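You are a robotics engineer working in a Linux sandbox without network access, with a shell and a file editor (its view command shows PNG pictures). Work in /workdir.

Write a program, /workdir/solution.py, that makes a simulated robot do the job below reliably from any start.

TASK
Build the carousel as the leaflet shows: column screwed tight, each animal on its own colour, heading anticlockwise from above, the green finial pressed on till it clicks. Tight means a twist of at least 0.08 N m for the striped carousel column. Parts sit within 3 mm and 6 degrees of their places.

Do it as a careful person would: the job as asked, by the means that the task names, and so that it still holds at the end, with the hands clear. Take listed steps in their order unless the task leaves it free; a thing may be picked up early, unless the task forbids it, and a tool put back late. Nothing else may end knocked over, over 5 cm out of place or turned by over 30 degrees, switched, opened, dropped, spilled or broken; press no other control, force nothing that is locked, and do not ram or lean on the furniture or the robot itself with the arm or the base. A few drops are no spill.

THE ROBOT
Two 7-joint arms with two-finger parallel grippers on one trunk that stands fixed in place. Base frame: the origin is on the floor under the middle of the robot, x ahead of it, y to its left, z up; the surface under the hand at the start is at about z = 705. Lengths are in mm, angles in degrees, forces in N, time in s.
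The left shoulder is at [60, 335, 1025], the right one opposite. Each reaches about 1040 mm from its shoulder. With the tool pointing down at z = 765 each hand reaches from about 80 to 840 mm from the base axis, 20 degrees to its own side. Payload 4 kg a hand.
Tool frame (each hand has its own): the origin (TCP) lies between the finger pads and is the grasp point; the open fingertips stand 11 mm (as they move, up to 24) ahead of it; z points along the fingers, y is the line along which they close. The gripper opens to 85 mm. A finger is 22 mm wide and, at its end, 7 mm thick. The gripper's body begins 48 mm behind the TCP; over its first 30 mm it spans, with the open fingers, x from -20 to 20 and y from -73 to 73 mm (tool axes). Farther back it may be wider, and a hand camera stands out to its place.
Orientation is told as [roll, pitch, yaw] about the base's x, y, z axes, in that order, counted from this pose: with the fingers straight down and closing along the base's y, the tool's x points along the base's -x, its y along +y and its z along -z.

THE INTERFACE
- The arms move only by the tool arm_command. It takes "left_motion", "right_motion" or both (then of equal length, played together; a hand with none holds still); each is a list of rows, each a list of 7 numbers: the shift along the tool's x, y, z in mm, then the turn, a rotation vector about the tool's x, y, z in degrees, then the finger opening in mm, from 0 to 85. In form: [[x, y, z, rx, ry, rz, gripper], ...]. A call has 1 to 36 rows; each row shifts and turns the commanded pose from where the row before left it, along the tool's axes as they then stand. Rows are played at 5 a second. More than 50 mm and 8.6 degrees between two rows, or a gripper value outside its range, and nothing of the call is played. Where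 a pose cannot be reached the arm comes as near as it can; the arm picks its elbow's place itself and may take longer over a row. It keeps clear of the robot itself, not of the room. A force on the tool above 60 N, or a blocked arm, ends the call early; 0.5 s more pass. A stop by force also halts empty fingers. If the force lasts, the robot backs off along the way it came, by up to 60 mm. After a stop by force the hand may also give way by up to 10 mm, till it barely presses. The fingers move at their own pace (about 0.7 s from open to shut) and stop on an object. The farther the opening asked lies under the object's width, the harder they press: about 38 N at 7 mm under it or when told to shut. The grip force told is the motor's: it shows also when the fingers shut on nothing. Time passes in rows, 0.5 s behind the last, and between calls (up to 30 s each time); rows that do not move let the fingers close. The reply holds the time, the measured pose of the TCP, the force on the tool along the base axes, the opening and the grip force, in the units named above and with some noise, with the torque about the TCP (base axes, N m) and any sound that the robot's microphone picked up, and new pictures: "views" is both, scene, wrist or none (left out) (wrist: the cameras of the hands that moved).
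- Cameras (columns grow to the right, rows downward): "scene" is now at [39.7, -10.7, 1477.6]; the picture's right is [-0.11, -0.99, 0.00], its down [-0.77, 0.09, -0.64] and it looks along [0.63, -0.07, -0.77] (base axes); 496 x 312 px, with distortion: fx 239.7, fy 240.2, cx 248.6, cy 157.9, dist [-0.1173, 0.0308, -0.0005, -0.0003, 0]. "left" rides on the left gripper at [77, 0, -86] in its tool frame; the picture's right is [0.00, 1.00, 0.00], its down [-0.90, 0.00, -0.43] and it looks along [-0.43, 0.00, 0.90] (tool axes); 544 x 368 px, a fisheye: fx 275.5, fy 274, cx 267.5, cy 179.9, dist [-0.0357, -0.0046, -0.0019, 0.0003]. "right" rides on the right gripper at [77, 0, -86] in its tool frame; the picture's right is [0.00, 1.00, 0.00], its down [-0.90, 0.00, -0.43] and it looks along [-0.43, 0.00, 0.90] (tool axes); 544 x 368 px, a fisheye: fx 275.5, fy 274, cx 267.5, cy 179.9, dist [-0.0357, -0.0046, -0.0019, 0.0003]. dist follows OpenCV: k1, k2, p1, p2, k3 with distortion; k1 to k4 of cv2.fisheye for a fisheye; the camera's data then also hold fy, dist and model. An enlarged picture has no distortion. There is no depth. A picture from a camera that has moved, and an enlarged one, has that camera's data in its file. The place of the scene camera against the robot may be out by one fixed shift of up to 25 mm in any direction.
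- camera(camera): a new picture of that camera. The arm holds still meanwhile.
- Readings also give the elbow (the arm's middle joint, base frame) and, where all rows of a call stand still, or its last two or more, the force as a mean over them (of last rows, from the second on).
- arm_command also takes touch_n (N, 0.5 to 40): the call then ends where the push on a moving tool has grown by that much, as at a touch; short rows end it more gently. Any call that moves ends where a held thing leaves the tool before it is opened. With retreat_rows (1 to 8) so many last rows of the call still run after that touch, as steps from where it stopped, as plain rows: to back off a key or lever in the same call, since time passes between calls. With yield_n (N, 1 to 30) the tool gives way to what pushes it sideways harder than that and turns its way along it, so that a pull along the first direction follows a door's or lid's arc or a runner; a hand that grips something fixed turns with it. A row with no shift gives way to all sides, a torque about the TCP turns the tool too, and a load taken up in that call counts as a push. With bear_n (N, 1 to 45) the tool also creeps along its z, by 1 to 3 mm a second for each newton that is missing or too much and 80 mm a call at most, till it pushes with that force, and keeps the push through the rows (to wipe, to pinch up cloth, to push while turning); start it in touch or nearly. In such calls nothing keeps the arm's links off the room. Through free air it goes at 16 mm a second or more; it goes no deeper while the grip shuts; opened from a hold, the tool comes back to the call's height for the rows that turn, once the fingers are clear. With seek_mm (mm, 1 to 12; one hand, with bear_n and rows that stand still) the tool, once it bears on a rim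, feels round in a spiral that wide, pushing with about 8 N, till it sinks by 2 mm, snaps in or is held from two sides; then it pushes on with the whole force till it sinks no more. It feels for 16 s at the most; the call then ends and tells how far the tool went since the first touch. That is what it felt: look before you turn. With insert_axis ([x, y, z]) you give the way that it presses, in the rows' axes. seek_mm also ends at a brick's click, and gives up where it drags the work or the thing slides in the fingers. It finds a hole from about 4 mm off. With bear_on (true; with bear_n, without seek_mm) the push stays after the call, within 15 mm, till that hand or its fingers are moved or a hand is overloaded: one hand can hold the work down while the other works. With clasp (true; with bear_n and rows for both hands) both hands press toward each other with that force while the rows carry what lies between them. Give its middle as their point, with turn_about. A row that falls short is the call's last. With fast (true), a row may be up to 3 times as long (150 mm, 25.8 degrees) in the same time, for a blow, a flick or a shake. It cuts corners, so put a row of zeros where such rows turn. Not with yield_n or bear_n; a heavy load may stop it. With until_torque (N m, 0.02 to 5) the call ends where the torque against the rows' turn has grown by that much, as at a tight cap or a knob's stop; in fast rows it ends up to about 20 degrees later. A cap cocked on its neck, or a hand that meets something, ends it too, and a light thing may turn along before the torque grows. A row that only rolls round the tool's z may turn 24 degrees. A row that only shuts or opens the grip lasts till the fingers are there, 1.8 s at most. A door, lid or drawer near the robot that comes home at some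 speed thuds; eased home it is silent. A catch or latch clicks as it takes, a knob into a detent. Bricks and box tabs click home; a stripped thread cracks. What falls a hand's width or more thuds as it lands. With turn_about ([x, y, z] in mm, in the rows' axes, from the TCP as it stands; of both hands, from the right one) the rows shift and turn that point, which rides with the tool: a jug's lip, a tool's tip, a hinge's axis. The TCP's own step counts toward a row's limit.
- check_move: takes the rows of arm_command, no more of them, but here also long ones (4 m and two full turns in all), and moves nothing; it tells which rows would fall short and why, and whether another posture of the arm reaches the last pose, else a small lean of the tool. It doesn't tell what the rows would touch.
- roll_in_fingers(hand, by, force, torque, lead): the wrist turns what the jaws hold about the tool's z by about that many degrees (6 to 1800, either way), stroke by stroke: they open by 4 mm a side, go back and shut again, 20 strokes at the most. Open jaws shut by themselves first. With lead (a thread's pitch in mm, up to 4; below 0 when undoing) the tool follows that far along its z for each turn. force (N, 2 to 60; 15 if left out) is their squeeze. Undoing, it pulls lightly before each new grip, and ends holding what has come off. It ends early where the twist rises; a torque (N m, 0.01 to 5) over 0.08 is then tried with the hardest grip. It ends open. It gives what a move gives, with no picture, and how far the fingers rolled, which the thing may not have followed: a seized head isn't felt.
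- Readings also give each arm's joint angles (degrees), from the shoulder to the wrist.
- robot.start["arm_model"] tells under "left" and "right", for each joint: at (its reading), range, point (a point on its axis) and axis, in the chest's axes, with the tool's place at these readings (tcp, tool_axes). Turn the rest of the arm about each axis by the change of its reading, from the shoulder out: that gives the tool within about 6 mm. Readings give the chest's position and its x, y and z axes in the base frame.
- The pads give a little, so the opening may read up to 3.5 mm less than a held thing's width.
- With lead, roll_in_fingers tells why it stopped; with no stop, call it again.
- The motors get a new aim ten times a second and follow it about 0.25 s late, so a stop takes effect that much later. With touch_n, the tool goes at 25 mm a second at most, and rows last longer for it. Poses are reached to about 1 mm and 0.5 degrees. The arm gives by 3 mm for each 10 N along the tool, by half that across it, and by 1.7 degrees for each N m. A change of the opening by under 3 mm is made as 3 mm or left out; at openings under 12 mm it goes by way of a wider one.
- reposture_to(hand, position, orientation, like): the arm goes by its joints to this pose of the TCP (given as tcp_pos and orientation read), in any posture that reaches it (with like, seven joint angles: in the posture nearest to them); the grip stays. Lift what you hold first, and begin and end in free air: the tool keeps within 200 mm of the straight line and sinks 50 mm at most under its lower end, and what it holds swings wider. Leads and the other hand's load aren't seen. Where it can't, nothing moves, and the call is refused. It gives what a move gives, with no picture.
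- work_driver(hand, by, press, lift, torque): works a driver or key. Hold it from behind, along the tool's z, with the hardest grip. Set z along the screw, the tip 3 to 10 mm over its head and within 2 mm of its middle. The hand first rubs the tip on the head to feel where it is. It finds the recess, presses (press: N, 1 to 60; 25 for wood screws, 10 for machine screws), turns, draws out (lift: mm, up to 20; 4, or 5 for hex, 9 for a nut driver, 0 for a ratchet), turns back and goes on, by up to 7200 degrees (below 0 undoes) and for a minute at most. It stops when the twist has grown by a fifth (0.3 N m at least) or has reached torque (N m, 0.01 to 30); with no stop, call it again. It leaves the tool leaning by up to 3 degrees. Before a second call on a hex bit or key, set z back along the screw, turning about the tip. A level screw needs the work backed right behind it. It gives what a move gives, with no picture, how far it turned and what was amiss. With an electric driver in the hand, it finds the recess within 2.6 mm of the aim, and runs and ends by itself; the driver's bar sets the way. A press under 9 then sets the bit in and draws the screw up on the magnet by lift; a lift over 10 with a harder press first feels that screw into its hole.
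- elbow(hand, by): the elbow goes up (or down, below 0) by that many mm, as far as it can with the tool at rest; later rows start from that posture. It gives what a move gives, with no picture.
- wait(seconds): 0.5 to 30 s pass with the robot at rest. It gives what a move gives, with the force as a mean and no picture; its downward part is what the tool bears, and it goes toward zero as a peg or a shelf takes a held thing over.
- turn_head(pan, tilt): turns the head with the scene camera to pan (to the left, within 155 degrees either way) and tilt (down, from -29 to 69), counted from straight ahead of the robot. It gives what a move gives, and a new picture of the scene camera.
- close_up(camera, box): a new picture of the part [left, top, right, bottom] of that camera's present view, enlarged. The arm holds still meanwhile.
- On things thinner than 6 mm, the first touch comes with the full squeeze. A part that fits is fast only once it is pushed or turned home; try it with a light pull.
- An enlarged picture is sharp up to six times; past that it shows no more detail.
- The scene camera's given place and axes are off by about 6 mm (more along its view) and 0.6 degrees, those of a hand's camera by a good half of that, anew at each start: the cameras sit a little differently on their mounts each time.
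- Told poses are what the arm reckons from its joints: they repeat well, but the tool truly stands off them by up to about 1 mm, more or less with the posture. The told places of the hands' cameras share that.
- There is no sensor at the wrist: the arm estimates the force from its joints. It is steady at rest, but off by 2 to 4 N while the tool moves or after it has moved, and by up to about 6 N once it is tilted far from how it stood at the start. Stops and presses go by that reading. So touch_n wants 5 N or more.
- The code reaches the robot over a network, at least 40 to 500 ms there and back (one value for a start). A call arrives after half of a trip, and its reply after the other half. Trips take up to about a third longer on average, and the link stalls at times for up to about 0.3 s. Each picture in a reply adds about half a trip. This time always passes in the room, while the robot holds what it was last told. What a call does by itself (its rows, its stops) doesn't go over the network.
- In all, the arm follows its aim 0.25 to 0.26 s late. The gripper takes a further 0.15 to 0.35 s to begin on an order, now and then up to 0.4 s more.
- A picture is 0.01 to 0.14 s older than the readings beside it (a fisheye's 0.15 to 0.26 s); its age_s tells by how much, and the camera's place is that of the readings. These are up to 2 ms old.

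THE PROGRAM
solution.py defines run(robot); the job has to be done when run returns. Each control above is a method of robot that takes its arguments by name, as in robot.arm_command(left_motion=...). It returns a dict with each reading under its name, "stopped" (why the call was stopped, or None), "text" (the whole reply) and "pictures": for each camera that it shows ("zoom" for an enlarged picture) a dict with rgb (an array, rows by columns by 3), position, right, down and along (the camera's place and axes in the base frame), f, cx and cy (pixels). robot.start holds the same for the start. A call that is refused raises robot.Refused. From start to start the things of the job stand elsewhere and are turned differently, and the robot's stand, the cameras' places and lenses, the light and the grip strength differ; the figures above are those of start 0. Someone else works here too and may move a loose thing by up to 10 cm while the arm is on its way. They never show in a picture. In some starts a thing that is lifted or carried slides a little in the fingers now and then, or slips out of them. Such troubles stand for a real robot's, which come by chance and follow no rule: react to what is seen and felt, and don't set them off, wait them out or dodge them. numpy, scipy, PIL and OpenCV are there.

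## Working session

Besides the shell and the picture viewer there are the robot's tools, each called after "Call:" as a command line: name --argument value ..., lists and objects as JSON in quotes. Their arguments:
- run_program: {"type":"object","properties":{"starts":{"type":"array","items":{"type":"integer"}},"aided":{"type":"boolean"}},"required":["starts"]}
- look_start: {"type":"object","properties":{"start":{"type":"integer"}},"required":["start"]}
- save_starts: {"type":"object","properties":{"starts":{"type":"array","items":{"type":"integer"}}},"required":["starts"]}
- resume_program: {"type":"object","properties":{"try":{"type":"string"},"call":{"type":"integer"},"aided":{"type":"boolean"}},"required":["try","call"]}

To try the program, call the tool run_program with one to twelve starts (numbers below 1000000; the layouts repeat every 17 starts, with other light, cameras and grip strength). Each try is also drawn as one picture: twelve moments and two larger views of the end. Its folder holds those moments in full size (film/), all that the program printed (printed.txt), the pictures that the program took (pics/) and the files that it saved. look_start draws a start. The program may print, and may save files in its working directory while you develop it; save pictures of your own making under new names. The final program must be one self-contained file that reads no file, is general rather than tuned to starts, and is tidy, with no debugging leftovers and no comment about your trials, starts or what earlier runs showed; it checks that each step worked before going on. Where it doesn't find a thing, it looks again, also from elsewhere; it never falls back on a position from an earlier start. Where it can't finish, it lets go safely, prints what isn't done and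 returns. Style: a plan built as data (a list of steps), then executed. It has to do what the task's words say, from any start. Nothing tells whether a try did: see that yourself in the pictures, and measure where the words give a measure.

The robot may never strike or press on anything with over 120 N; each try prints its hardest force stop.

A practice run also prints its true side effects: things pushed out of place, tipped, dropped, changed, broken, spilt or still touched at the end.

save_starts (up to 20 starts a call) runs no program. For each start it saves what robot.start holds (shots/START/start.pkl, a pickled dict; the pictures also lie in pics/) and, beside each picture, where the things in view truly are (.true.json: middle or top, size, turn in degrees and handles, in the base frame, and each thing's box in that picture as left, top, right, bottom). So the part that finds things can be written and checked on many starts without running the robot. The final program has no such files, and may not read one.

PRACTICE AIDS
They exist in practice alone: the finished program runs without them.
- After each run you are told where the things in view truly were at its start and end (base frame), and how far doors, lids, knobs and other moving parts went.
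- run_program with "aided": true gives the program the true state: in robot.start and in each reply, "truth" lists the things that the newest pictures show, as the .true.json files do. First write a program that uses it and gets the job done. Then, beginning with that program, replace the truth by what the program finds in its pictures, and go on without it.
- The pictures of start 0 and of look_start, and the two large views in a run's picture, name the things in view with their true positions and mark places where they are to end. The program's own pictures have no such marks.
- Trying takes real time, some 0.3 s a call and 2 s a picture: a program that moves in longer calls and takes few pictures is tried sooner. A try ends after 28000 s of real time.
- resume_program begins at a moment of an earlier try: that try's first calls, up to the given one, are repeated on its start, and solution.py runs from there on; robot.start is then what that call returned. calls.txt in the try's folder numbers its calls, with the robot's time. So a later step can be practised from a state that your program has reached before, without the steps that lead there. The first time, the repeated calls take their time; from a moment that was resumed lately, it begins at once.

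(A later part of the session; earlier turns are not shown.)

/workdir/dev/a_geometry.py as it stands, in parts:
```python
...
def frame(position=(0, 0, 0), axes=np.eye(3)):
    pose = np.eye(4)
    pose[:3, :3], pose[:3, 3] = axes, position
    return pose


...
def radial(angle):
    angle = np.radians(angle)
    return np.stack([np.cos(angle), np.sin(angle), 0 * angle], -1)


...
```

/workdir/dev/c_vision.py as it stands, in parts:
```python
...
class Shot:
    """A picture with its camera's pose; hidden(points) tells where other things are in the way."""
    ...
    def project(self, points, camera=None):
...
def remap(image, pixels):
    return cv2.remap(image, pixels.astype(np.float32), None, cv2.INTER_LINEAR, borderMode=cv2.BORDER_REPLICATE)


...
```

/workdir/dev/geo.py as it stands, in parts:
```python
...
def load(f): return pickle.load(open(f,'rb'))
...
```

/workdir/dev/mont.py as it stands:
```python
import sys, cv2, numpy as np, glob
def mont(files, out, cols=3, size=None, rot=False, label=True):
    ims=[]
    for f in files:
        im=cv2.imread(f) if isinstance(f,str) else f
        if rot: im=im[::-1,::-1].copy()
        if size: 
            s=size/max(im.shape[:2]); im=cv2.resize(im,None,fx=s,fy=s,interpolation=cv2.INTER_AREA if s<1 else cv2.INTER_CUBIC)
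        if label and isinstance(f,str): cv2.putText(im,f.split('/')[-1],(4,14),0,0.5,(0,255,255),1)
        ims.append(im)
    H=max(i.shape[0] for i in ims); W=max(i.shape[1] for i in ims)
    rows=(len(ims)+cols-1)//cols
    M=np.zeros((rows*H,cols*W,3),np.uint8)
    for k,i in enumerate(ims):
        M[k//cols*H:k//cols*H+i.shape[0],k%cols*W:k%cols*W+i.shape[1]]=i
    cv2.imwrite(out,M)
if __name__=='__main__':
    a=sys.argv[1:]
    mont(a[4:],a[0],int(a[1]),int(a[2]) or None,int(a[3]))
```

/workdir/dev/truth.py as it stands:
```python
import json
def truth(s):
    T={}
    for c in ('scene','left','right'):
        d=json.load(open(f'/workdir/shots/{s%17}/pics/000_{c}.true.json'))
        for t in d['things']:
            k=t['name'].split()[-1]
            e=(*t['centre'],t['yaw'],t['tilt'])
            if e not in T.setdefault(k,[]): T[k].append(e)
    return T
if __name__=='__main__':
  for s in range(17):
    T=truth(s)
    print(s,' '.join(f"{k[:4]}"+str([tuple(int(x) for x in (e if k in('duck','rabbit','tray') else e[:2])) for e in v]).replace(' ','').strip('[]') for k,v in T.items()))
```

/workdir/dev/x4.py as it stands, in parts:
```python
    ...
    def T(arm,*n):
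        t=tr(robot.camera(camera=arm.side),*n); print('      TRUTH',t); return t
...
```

```bash
cd /workdir; cut -c1-400 runs/012_start9/printed.txt | sed 's/err \[0. 0. 0.\] \[0. 0. 0.\]//'| grep -E "bear|TRUTH|FIT|PUT|touch|hand|mount|Error|line|\['| 0  F"
```

```text
 FIT rabbit [1, 2] [ 549.24 -438.18  712.6 ] yaw -79.0 tilt [ 0.29 -1.15] 0.5 208
 FIT rabbit [3] [ 549.22 -438.58  711.61] yaw -79.1 tilt [ 0.14 -0.92] 0.44 88
   t405 r 4 [ 545.4 -438.4  739. ] err [-0.27  0.6   0.54] [ 0.04 -0.2  -0.01] F [-1.6 -1.3  0. ] M [ 0.06 -0.19  0.1 ] o 70.5 q [-34  47 -18 119   6  -6  29] {'touch_n': 8} 
   t407 r 0  F [-3.3  1.7  4.8] M [ 0.04 -0.06  0.09] o 49.7 q [-34  47 -19 119   6  -6  29]  
 FIT rabbit_held [4] [ 549.09 -439.91  878.65] yaw -76.2 tilt [-1.93  0.63] 0.26 39
  in hand change [-2.29  1.49  1.41] [-0.24 -1.02 -3.15]
 FIT rabbit_held [5] [589.92 -95.22 847.4 ] yaw -44.8 tilt [-1.43  0.42] 0.21 31
  in hand change [-0.91 -0.74 -0.32] [-0.2  -1.3  -1.28]
   t415 r 10 [589.  -95.5 865.5] err [ 0.12  0.27 89.5 ] [ 0.14 -0.28 -0.14] F [-2.4 -1.1  2.6] M [ 0.22 -0.15 -0.05] o 49.7 q [  1  37 -25 101  13  21  14] {'touch_n': 7} ["stopped in row 2 (right hand): the force on the tool changed by as much as was asked; the commanded pose now lies on the row's line, as far along as the tool got"]
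PUT rabbit left to go [ 0.26  0.33 86.52]
   t416 r 0  F [-2.7 -0.2  0.3] M [ 0.13 -0.26 -0.04] o 66.4 q [  1  37 -26 101  13  21  14]  ['heard: thud']
      TRUTH [('platform', [630.0, -57.0, 751.0], -91.0, 0), ('pole', [667.0, -95.0, 790.0], -123.0, 1), ('pole', [668.0, -20.0, 790.0], -46.0, 0), ('pole', [591.0, -21.0, 790.0], -118.0, 3), ('pole', [592.0, -94.0, 790.0], -44.0, 0), ('rabbit', [528.0, -187.0, 724.0], -133.0, 75)]
 FIT fish [6, 7] [555.72 192.86 711.09] yaw -105.1 tilt [-2.06 -3.07] 0.57 248
 FIT fish [8] [554.54 194.96 711.06] yaw -105.7 tilt [ 0.21 -0.12] 0.89 202
   t437 l 4 [552.5 194.3 737.1] err [-0.1   0.55  0.06] [-0.  -0.   0.1] F [-0.6 -1.2 -0.8] M [ 0.17 -0.07 -0.16] o 70.5 q [ 21  45   8 120  28 -11 150] {'touch_n': 8} 
   t438 l 0  F [-0.6 -1.3 -0.8] M [ 0.2  -0.06 -0.16] o 56.0 q [ 21  45   8 120  28 -11 150]  
 FIT fish_held [9] [554.5  193.98 881.06] yaw -105.5 tilt [0.32 0.18] 0.67 136
  in hand change [ 1.52  1.16 -0.46] [-0.08  0.26  0.45]
 FIT fish_held [10] [591.73 -16.72 847.58] yaw -136.4 tilt [0.13 0.3 ] 0.71 145
  in hand change [ 1.62  1.17 -0.53] [0.22 0.3  0.62]
   t446 l 10 [590.9 -16.7 865.1] err [ 0.08 -0.58 90.69] [-0.35 -0.21 -0.04] F [ 0.6 -0.5  0.8] M [ 0.03 -0.05 -0.28] o 56.0 q [  6  47 -40  90  44  32 161] {'touch_n': 7} ["stopped in row 3 (left hand): the force on the tool changed by as much as was asked; the commanded pose now lies on the row's line, as far along as the tool got"]
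PUT fish left to go [ 0.18 -0.74 87.72]
   t447 l 0  F [ 0.4 -0.8 -1.2] M [ 0.08 -0.16 -0.27] o 66.4 q [  6  47 -40  90  44  32 161]  ['heard: thud']
      TRUTH [('platform', [630.0, -57.0, 751.0], -91.0, 0), ('pole', [666.0, -96.0, 790.0], -124.0, 0), ('pole', [668.0, -20.0, 790.0], -46.0, 1), ('pole', [593.0, -19.0, 790.0], -119.0, 0), ('pole', [590.0, -92.0, 790.0], -44.0, 3), ('fish', [472.0, 150.0, 715.0], -147.0, 90)]
 FIT platform [11] [629.51 -57.73 737.02] yaw -46.7 tilt [-0.07 -0.03] 0.83 547
   t460 l 8 [593.5 -19.  845.8] err [ 0.43  0.06 -0.16] [0.   0.14 0.05] F [-0.4 -1.  -0.4] M [ 0.25 -0.09 -0.12] o 20.0 q [32 55 -3 56  3 69 12] {'touch_n': 7} 
   t461 l 0  F [-0.2 -1.  -0.3] M [ 0.26 -0.03 -0.12] o 12.0 q [32 55 -3 56  3 69 12]  
   t466 l 0  F [ 0.4 -1.1 -1.5] M [ 0.23 -0.02 -0.18] o 22.0 q [ 43  62  16  40 -14  79 -76]  
      TRUTH [('platform', [630.0, -58.0, 751.0], -9.0, 0), ('pole', [672.0, -26.0, 790.0], -41.0, 0), ('pole', [599.0, -15.0, 790.0], 36.0, 0), ('pole', [589.0, -91.0, 790.0], -34.0, 3), ('pole', [661.0, -101.0, 790.0], 38.0, 0)]
 FIT platform [12] [629.43 -58.33 737.17] yaw 35.7 tilt [-0.13  0.14] 0.85 455
   t476 l 7 [598.9 -15.2 845.5] err [ 0.11 -0.17 -0.65] [ 0.28 -0.05  0.12] F [ 0.6 -1.4  0.8] M [ 0.3   0.1  -0.17] o 19.2 q [32 55 -2 55  2 70 21] {'touch_n': 7} 
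   t477 l 0  F [ 0.6 -1.4  0.8] M [ 0.29  0.08 -0.16] o 12.0 q [32 55 -2 55  2 70 21]  
   t482 l 0  F [ 0.4  0.  -1. ] M [ 0.    0.14 -0.15] o 22.0 q [ 44  61  17  44 -15  77 -68]  
      TRUTH [('platform', [630.0, -58.0, 751.0], 73.0, 0), ('pole', [604.0, -11.0, 790.0], 41.0, 1), ('pole', [584.0, -85.0, 790.0], 118.0, 3), ('pole', [655.0, -105.0, 790.0], 46.0, 0), ('pole', [676.0, -33.0, 790.0], 120.0, 0)]
 FIT platform [13] [629.26 -58.24 737.58] yaw 117.6 tilt [-0.06  0.08] 0.88 419
 FIT dog [14, 15] [557.6  308.35 710.39] yaw -85.3 tilt [-0.52 -0.42] 0.74 329
 FIT dog [16] [558.08 308.49 711.69] yaw -85.5 tilt [0.01 0.37] 0.66 134
   t501 l 4 [557.6 307.9 741.5] err [0.2  0.46 0.53] [-0.08 -0.11  0.3 ] F [-2.3 -0.3 -2.2] M [ 0.2  -0.34 -0.16] o 72.4 q [  7  44   3 122 -12 -11   2] {'touch_n': 8} 
   t503 l 0  F [-2.4 -0.2 -2.2] M [ 0.19 -0.37 -0.17] o 57.6 q [  7  44   3 122 -12 -11   2]  
 FIT dog_held [17] [556.59 307.6  878.01] yaw -85.5 tilt [-0.39 -0.02] 0.42 67
  in hand change [-1.54  0.4   2.01] [-0.48 -0.02  0.1 ]
 FIT dog_held [18] [604.62 -11.85 848.79] yaw -152.9 tilt [ 0.44 -0.34] 0.7 115
  in hand change [ 0.79 -0.12 -0.4 ] [ 0.29 -0.14  0.57]
   t514 l 11 [605.3 -10.9 780.5] err [1.2  0.41 1.29] [-0.31 -0.27  0.17] F [ 0.2 -0.6  2.5] M [ 0.28  0.19 -0.19] o 57.6 q [ 16  52 -15  88 -10  22  47] {'touch_n': 7} 
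PUT dog left to go [ 1.34  0.24 -1.7 ]
   t515 l 0  F [ 0.7 -0.4 -0.9] M [ 0.09  0.07 -0.13] o 68.0 q [ 16  52 -15  88 -10  22  47]  
      TRUTH [('platform', [630.0, -58.0, 751.0], 72.0, 0), ('pole', [607.0, -12.0, 790.0], 39.0, 3), ('pole', [582.0, -82.0, 790.0], 117.0, 0), ('pole', [655.0, -106.0, 790.0], 46.0, 2), ('pole', [678.0, -35.0, 790.0], 119.0, 3), ('dog', [606.0, -12.0, 772.0], -152.0, 0)]
 FIT platform [19] [629.39 -57.99 737.62] yaw 116.9 tilt [-0.05 -0.01] 0.7 464
 FIT duck [20, 21] [ 546.1  -338.24  711.6 ] yaw 85.3 tilt [1.04 0.01] 0.93 352
 FIT duck [22] [ 546.95 -338.73  710.15] yaw 85.3 tilt [ 0.21 -0.27] 0.98 204
   t538 r 4 [ 547.  -336.8  742.5] err [ 0.    0.35 -0.11] [-0.09  0.01  0.22] F [-0.3 -0.3  1. ] M [ 0.22 -0.01 -0.11] o 72.4 q [-24  71 -51  69  43  82 148] {'touch_n': 8} 
   t540 r 0  F [-0.3 -0.5  1. ] M [ 0.24  0.   -0.12] o 57.6 q [-24  71 -51  69  43  82 148]  
 FIT duck_held [23] [ 546.78 -337.18  879.7 ] yaw 85.5 tilt [ 0.57 -0.16] 0.83 139
  in hand change [-1.24  0.21  1.55] [-0.47 -0.12 -0.38]
 FIT duck_held [24] [581.31 -82.84 846.19] yaw -63.2 tilt [0.19 0.01] 0.38 64
  in hand change [-1.29 -0.1   1.55] [0.18 0.08 0.03]
   t553 r 11 [583.1 -84.  781.7] err [ 1.1  -0.32  2.3 ] [ 0.14 -0.27 -0.13] F [-2.9 -0.8  4.7] M [ 0.09 -0.22 -0.09] o 57.6 q [ 19  44  -8 103  22  12 -17] {'touch_n': 7} 
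PUT duck left to go [ 1.25 -0.24 -0.69]
   t555 r 0  F [-1.   0.3 -0.7] M [ 0.02 -0.12 -0.12] o 68.0 q [ 19  44  -8 103  22  12 -17]  
      TRUTH [('platform', [630.0, -57.0, 751.0], 73.0, 0), ('pole', [607.0, -11.0, 790.0], 40.0, 3), ('pole', [584.0, -83.0, 790.0], 116.0, 1), ('pole', [657.0, -102.0, 790.0], 46.0, 3), ('pole', [677.0, -32.0, 790.0], 120.0, 0), ('duck', [584.0, -83.0, 771.0], -63.0, 0)]
 FIT platform [25] [629.18 -57.49 735.81] yaw 118.6 tilt [-0.21 -0.19] 0.64 422
   t560 r 3 [670.1 -41.5 964.1] err [-11.85  -4.47  -4.11] [ 2.06 -5.64  0.1 ] F [-0.3 -1.9 -0.2] M [ 0.23  0.1  -0.11] o 68.0 q [ 25  64  -4  14   3 104  -6]  ['right hand out of reach, approached as far as the arm can: row 3 (row 3: the arm is stretched; short by 13.0 mm and 6.0 degrees)']
 FIT canopy [28] [ 664.26 -398.6   711.5 ] yaw -34.4 tilt [0.02 0.2 ] 0.93 685
 FIT canopy [29] [ 664.43 -397.89  711.37] yaw -34.4 tilt [0.09 0.01] 0.9 576
   t574 r 4 [ 664.4 -398.4  763.2] err [0.14 0.2  0.86] [0.1 0.2 0.1] F [-0.1 -1.4 -0.2] M [0.25 0.06 0.1 ] o 42.0 q [-4 57  6 68 -6 55 11] {'touch_n': 8} 
   t576 r 0  F [ 0.2 -1.1  0.4] M [0.26 0.15 0.1 ] o 26.0 q [-4 57  6 68 -6 55 10]  
 FIT canopy_held [30] [ 663.22 -397.69  910.34] yaw -34.4 tilt [0.02 0.06] 0.74 344
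  in hand change [-0.25 -0.51  1.05] [ 0.02 -0.06  0.06]
 FIT canopy_held [31] [629.59 -57.55 879.94] yaw -61.7 tilt [-0.27 -0.32] 0.84 392
  in hand change [-0.07 -0.69  0.96] [0.11 0.01 0.1 ]
   t585 r 6 [629.9 -57.1 891.3] err [ 0.42  0.32 13.5 ] [ 0.14  0.27 -0.19] F [-1.5 -0.6  0.6] M [-0.04 -0.1  -0.08] o 26.0 q [ 30  52  13  54 -11  75 -47] {'touch_n': 7} ["stopped in row 6 (right hand): the force on the tool changed by as much as was asked; the commanded pose now lies on the row's line, as far along as the tool got"]
PUT canopy left to go [ 0.18  0.45 10.5 ]
   t586 r 0  F [-0.7 -0.6  0.5] M [ 0.03 -0.11 -0.09] o 40.0 q [ 30  52  13  54 -11  75 -47]  
      TRUTH [('platform', [630.0, -57.0, 751.0], 73.0, 0), ('pole', [605.0, -10.0, 790.0], 41.0, 0), ('pole', [583.0, -82.0, 790.0], 116.0, 0), ('pole', [657.0, -102.0, 790.0], 47.0, 3), ('pole', [677.0, -32.0, 790.0], 119.0, 0), ('canopy', [629.0, -57.0, 856.0], -107.0, 3)]
 FIT finial [32, 33] [562.25 125.07 716.59] yaw -0.1 tilt [-0.4  -0.21] 0.06 22
 FIT finial [34] [562.65 125.57 716.55] yaw -0.0 tilt [ 0.01 -0.05] 0.01 2
   t605 l 4 [561.4 125.  744.8] err [-0.85 -0.07  0.18] [-0.2   0.03 -0.1 ] F [-1.9 -0.3 -0.3] M [ 0.15 -0.21 -0.11] o 40.0 q [ 27  52   9  86 -10  43  -4] {'touch_n': 8} 
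   t606 l 0  F [-1.9 -0.4  0.1] M [ 0.13 -0.21 -0.1 ] o 22.4 q [ 27  52   9  86 -10  43  -4]  
 FIT finial_held [35] [562.11 123.81 901.94] yaw -0.1 tilt [0.38 3.29] 0.85 117
  in hand change [-0.3   0.81  3.95] [-0.21 -3.3   0.05]
 FIT finial_held [36] [628.43 -58.11 878.01] yaw -19.9 tilt [1.1  2.88] 0.68 94
  in hand change [-0.38  0.82  3.99] [-0.29 -3.04  0.03]
   t614 l 2 [629.  -57.4 908.5] err [ 0.55 -0.1  16.09] [-0.17  0.1   0.1 ] F [-0.4 -0.6  0.1] M [ 0.1  -0.13 -0.13] o 22.4 q [35 63  5 27 -5 90 -3] {'touch_n': 7} ["stopped in row 2 (left hand): the force on the tool changed by as much as was asked; the commanded pose now lies on the row's line, as far along as the tool got"]
PUT finial left to go [ 0.5  -0.18 13.09]
   t615 l 0  F [-0.3 -0.6 -0.2] M [ 0.12 -0.14 -0.13] o 36.0 q [35 63  5 27 -5 90 -3]  
      TRUTH [('canopy', [629.0, -57.0, 855.0], -106.0, 2), ('column', [629.0, -57.0, 820.0], -100.0, 0), ('finial', [628.0, -57.0, 888.0], 163.0, 2)]
   t617 l 0  F [-0.1 -0.6 -0.3] M [ 0.22 -0.08 -0.13] o 0.0 q [35 63  5 22 -5 95 -3]  
   t619 l 4 [628.9 -57.1 924.7] err [-0.28  0.39  6.7 ] [-0.  0. -0.] F [-0.9 -1.  -0.1] M [ 0.23 -0.14 -0.11] o 0.0 q [35 63  5 24 -5 93 -3] {'touch_n': 5} ["stopped in row 4 (left hand): the force on the tool changed by as much as was asked; the commanded pose now lies on the row's line, as far along as the tool got"]
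   t621 l 0  F [-1.9  0.5  8.8] M [ 0.31 -0.06 -0.11] o 0.0 q [35 62  5 26 -5 92 -3] {'bear_n': 10} 
      TRUTH [('canopy', [629.0, -57.0, 854.0], -104.0, 3), ('column', [630.0, -57.0, 820.0], -100.0, 0), ('finial', [629.0, -57.0, 886.0], 165.0, 3)]
   t624 l 0  F [-3.5  2.4 20. ] M [ 0.29  0.12 -0.21] o 0.0 q [35 62  5 28 -5 90 -3] {'bear_n': 20} ['heard: snap']
      TRUTH [('canopy', [630.0, -58.0, 847.0], -101.0, 0), ('column', [630.0, -58.0, 820.0], -100.0, 0), ('finial', [630.0, -58.0, 880.0], 169.0, 0)]
   t626 l 0  F [-4.9  3.9 30.2] M [ 0.3   0.16 -0.19] o 0.0 q [35 61  5 29 -5 89 -3] {'bear_n': 30} 
      TRUTH [('canopy', [630.0, -58.0, 847.0], -100.0, 0), ('column', [630.0, -58.0, 820.0], -100.0, 0), ('finial', [630.0, -58.0, 880.0], 169.0, 1)]
   t628 l 0  F [-8.   6.4 40.6] M [ 0.36  0.28 -0.21] o 0.0 q [35 61  5 29 -5 88 -2] {'bear_n': 40} 
      TRUTH [('canopy', [630.0, -58.0, 847.0], -100.0, 0), ('column', [630.0, -58.0, 820.0], -100.0, 0), ('finial', [631.0, -58.0, 880.0], 169.0, 1)]
   t630 l 0  F [-8.7  5.8 45.4] M [ 0.39  0.33 -0.21] o 0.0 q [35 61  5 30 -5 88 -2] {'bear_n': 45} 
      TRUTH [('canopy', [630.0, -58.0, 847.0], -100.0, 0), ('column', [631.0, -58.0, 820.0], -100.0, 0), ('finial', [631.0, -59.0, 880.0], 169.0, 1)]
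```

```bash
cd /workdir/runs/012_start9; ls pics | head -50 | tr '\n' ' '; python3 ../../dev/mont.py ../../tmp/m.png 4 460 0 f002_rabbit.jpg f003_rabbit.jpg f004_rabbit_held.jpg f005_rabbit_held.jpg f008_fish.jpg f010_fish_held.jpg f018_dog_held.jpg f024_duck_held.jpg f025_platform.jpg f031_canopy_held.jpg f036_finial_held.jpg f016_dog.jpg
```

```text
293_right.json 293_right.png 294_left.json 294_left.png 297_zoom.json 297_zoom.png 299_zoom.json 299_zoom.png 302_zoom.json 302_zoom.png 307_zoom.json 307_zoom.png 310_zoom.json 310_zoom.png 314_right.json 314_right.png 318_zoom.json 318_zoom.png 320_zoom.json 320_zoom.png 324_zoom.json 324_zoom.png 328_zoom.json 328_zoom.png 331_zoom.json 331_zoom.png 335_left.json 335_left.png 337_zoom.json 337_zoom.png 345_left.json 345_left.png 347_zoom.json 347_zoom.png 355_left.json 355_left.png 357_zoom.json 357_zoom.png 360_zoom.json 360_zoom.png 362_zoom.json 362_zoom.png 365_zoom.json 365_zoom.png 369_zoom.json 369_zoom.png 373_zoom.json 373_zoom.png 377_left.json 377_left.png 
```

View /workdir/tmp/m.png

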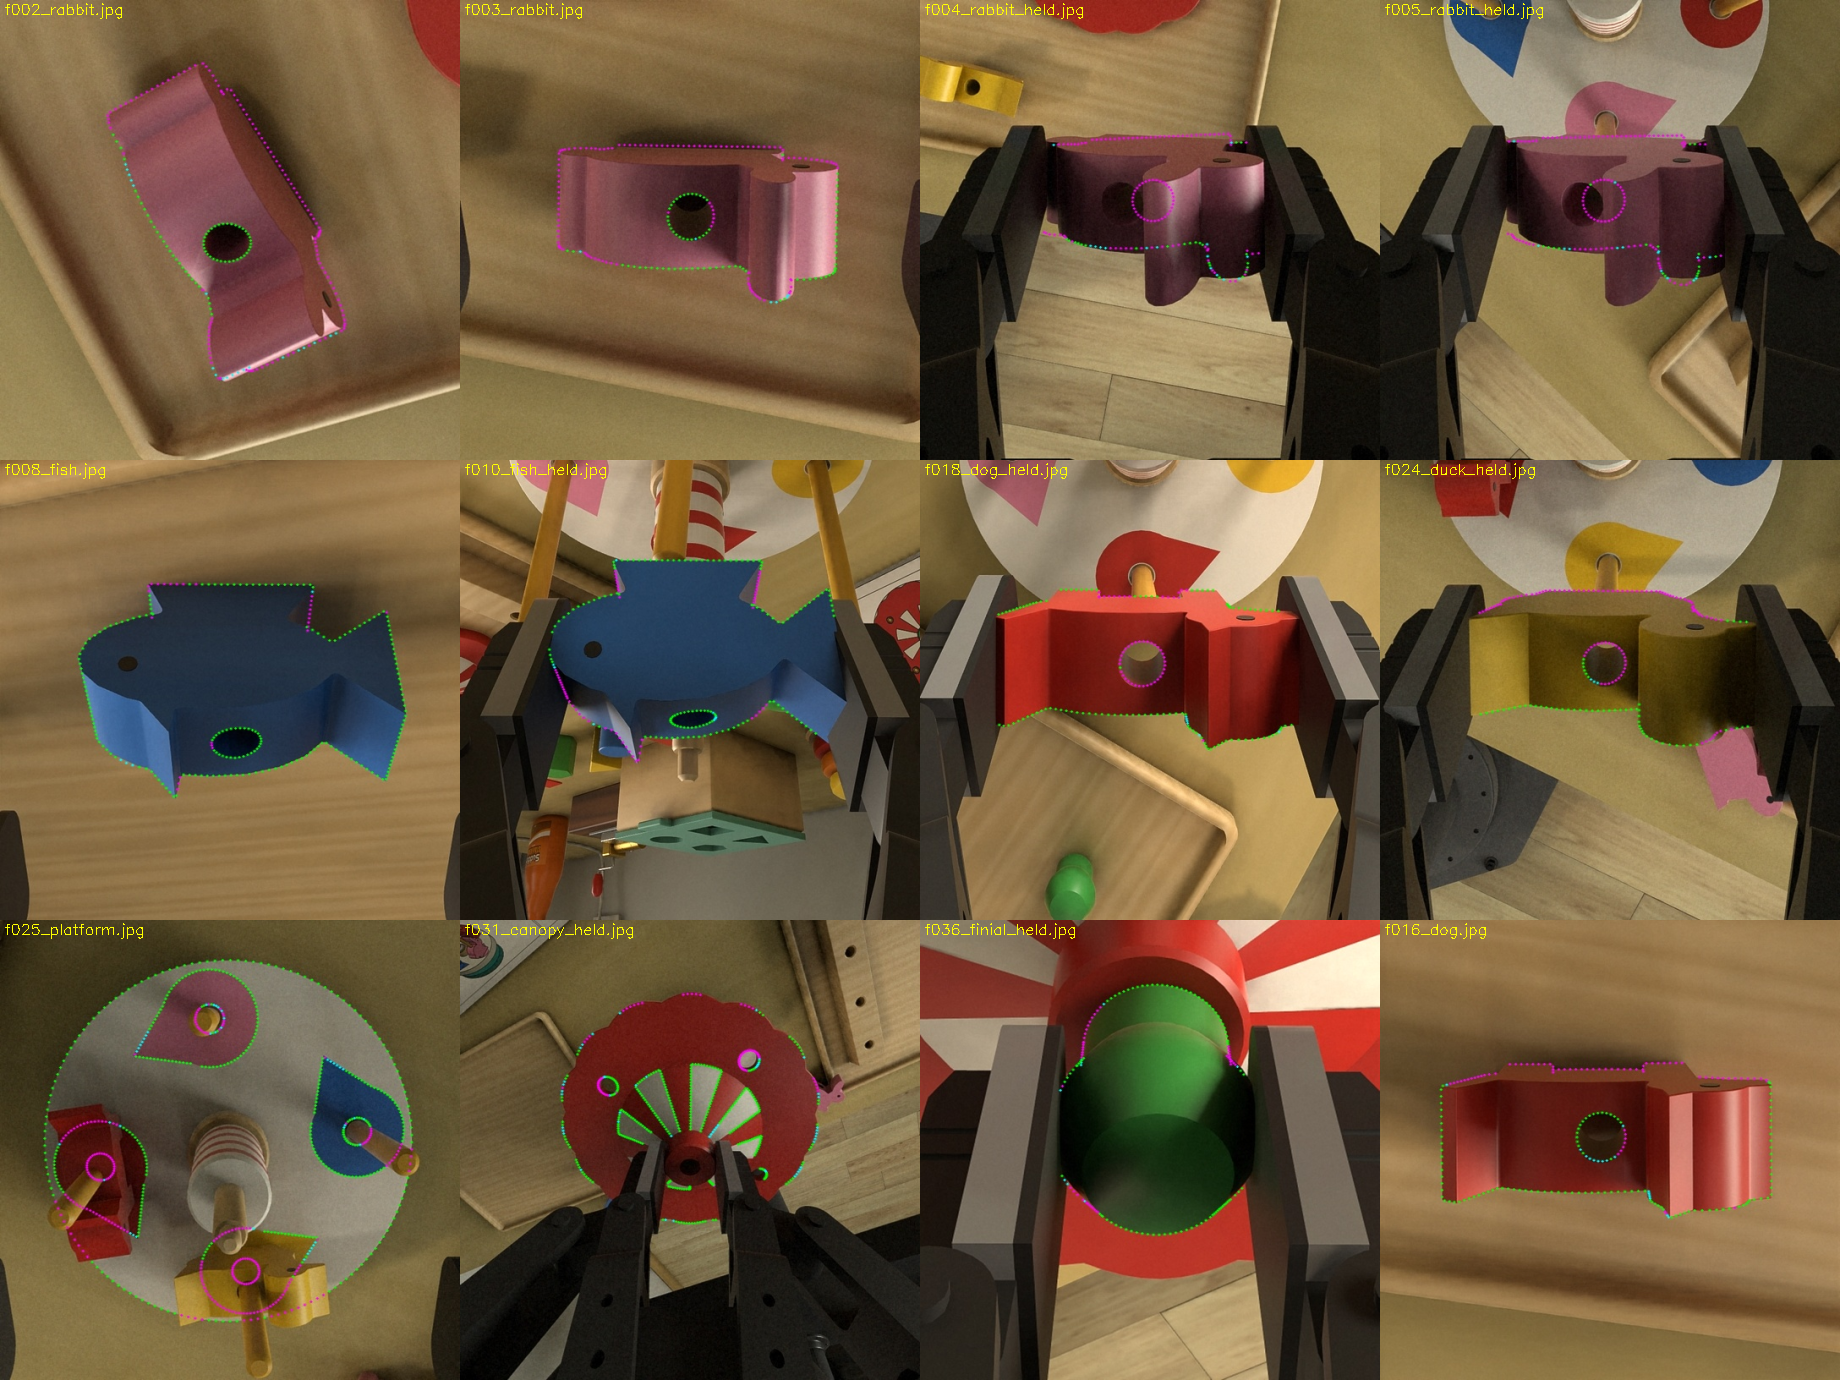

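```bash
cd /workdir && cat > dev/t6.py <<'E'
from vt import *
import json
from truth import truth
def chroma(rgb):
    l=np.log(np.asarray(rgb,float)+6); return np.stack([l[...,0]-l[...,1],l[...,2]-l[...,1]],-1)
# table + foot colours per start and camera
for s in range(17):
    st=pickle.load(open(f'shots/{s}/start.pkl','rb')); T=truth(s); out=[]
    for c in ('left','right'):
        p=st['pictures'][c]; sh=Shot(p,frame(p['position'],np.array([p['right'],p['down'],p['along']]).T))
        f=np.array(T['foot'][0][:3])
        for nm,P in (('foot',np.array([f[0],f[1],720])+42*radial(np.arange(0,360,10))),('table',np.array([f[0],f[1],705])+100*radial(np.arange(0,360,10)))):
            u=sh.project(P); ok=(abs(u-sh.size/2)<sh.size/2-4).all(1)
            if ok.sum()>20:
                v=remap(sh.rgb,u[ok][None])[0]; out.append(f'{c[0]} {nm} {np.median(chroma(v),0)} {int(np.median(v[:,1]))}')
    print(s,' | '.join(out))
E
python3 dev/t6.py
```

```text
0 l foot [-0.77 -0.14] 70 | l table [ 0.17 -0.51] 83 | r foot [-0.79 -0.13] 83 | r table [ 0.15 -0.51] 87
1 l foot [-0.76 -0.08] 86 | l table [ 0.11 -0.42] 95 | r foot [-0.87 -0.09] 78 | r table [ 0.11 -0.45] 90
2 l foot [-0.83 -0.06] 90 | l table [ 0.09 -0.44] 102 | r foot [-0.83 -0.07] 99 | r table [ 0.11 -0.45] 104
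3 l foot [-0.79 -0.03] 101 | l table [ 0.07 -0.37] 116 | r foot [-0.85 -0.04] 93 | r table [ 0.09 -0.38] 109
4 l foot [-0.57 -0.04] 79 | l table [ 0.11 -0.37] 96 | r foot [-0.92 -0.  ] 73 | r table [ 0.06 -0.35] 71
5 l foot [-0.76 -0.04] 92 | l table [ 0.07 -0.4 ] 102 | r foot [-0.86 -0.1 ] 80 | r table [ 0.14 -0.48] 88
6 l foot [-0.82 -0.07] 97 | l table [ 0.16 -0.41] 113 | r foot [-0.87 -0.08] 91 | r table [ 0.15 -0.43] 102
7 l foot [ 0.09 -0.21] 38 | l table [ 0.14 -0.49] 106 | r foot [-0.83 -0.1 ] 111 | r table [ 0.1  -0.45] 126
8 l foot [-0.71 -0.08] 76 | l table [ 0.15 -0.46] 98 | r foot [-0.9  -0.05] 85 | r table [ 0.08 -0.44] 99
9 l foot [-0.75 -0.14] 100 | l table [ 0.18 -0.49] 115 | r foot [-0.9  -0.11] 87 | r table [ 0.14 -0.51] 90
10 l foot [-0.86 -0.02] 95 | l table [ 0.06 -0.37] 102 | r foot [-0.92 -0.02] 83 | r table [ 0.03 -0.38] 84
11 l foot [-0.78 -0.08] 76 | l table [ 0.08 -0.43] 86 | r foot [-0.92 -0.03] 82 | r table [ 0.07 -0.42] 87
12 l foot [-0.71 -0.09] 80 | l table [ 0.12 -0.46] 89 | r foot [-0.84 -0.13] 81 | r table [ 0.14 -0.51] 88
13 l foot [-0.85 -0.04] 82 | l table [ 0.04 -0.39] 96 | r foot [-0.88 -0.06] 91 | r table [ 0.1  -0.42] 102
14 l foot [-0.79 -0.12] 100 | l table [ 0.15 -0.5 ] 104 | r foot [-0.68 -0.15] 86 | r table [ 0.17 -0.53] 82
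15 l foot [-0.72 -0.1 ] 71 | l table [ 0.14 -0.46] 87 | r foot [-0.9  -0.07] 71 | r table [ 0.1  -0.45] 81
16 l foot [-0.71 -0.1 ] 123 | l table [ 0.12 -0.46] 154 | r foot [-0.77 -0.11] 111 | r table [ 0.14 -0.47] 135
```

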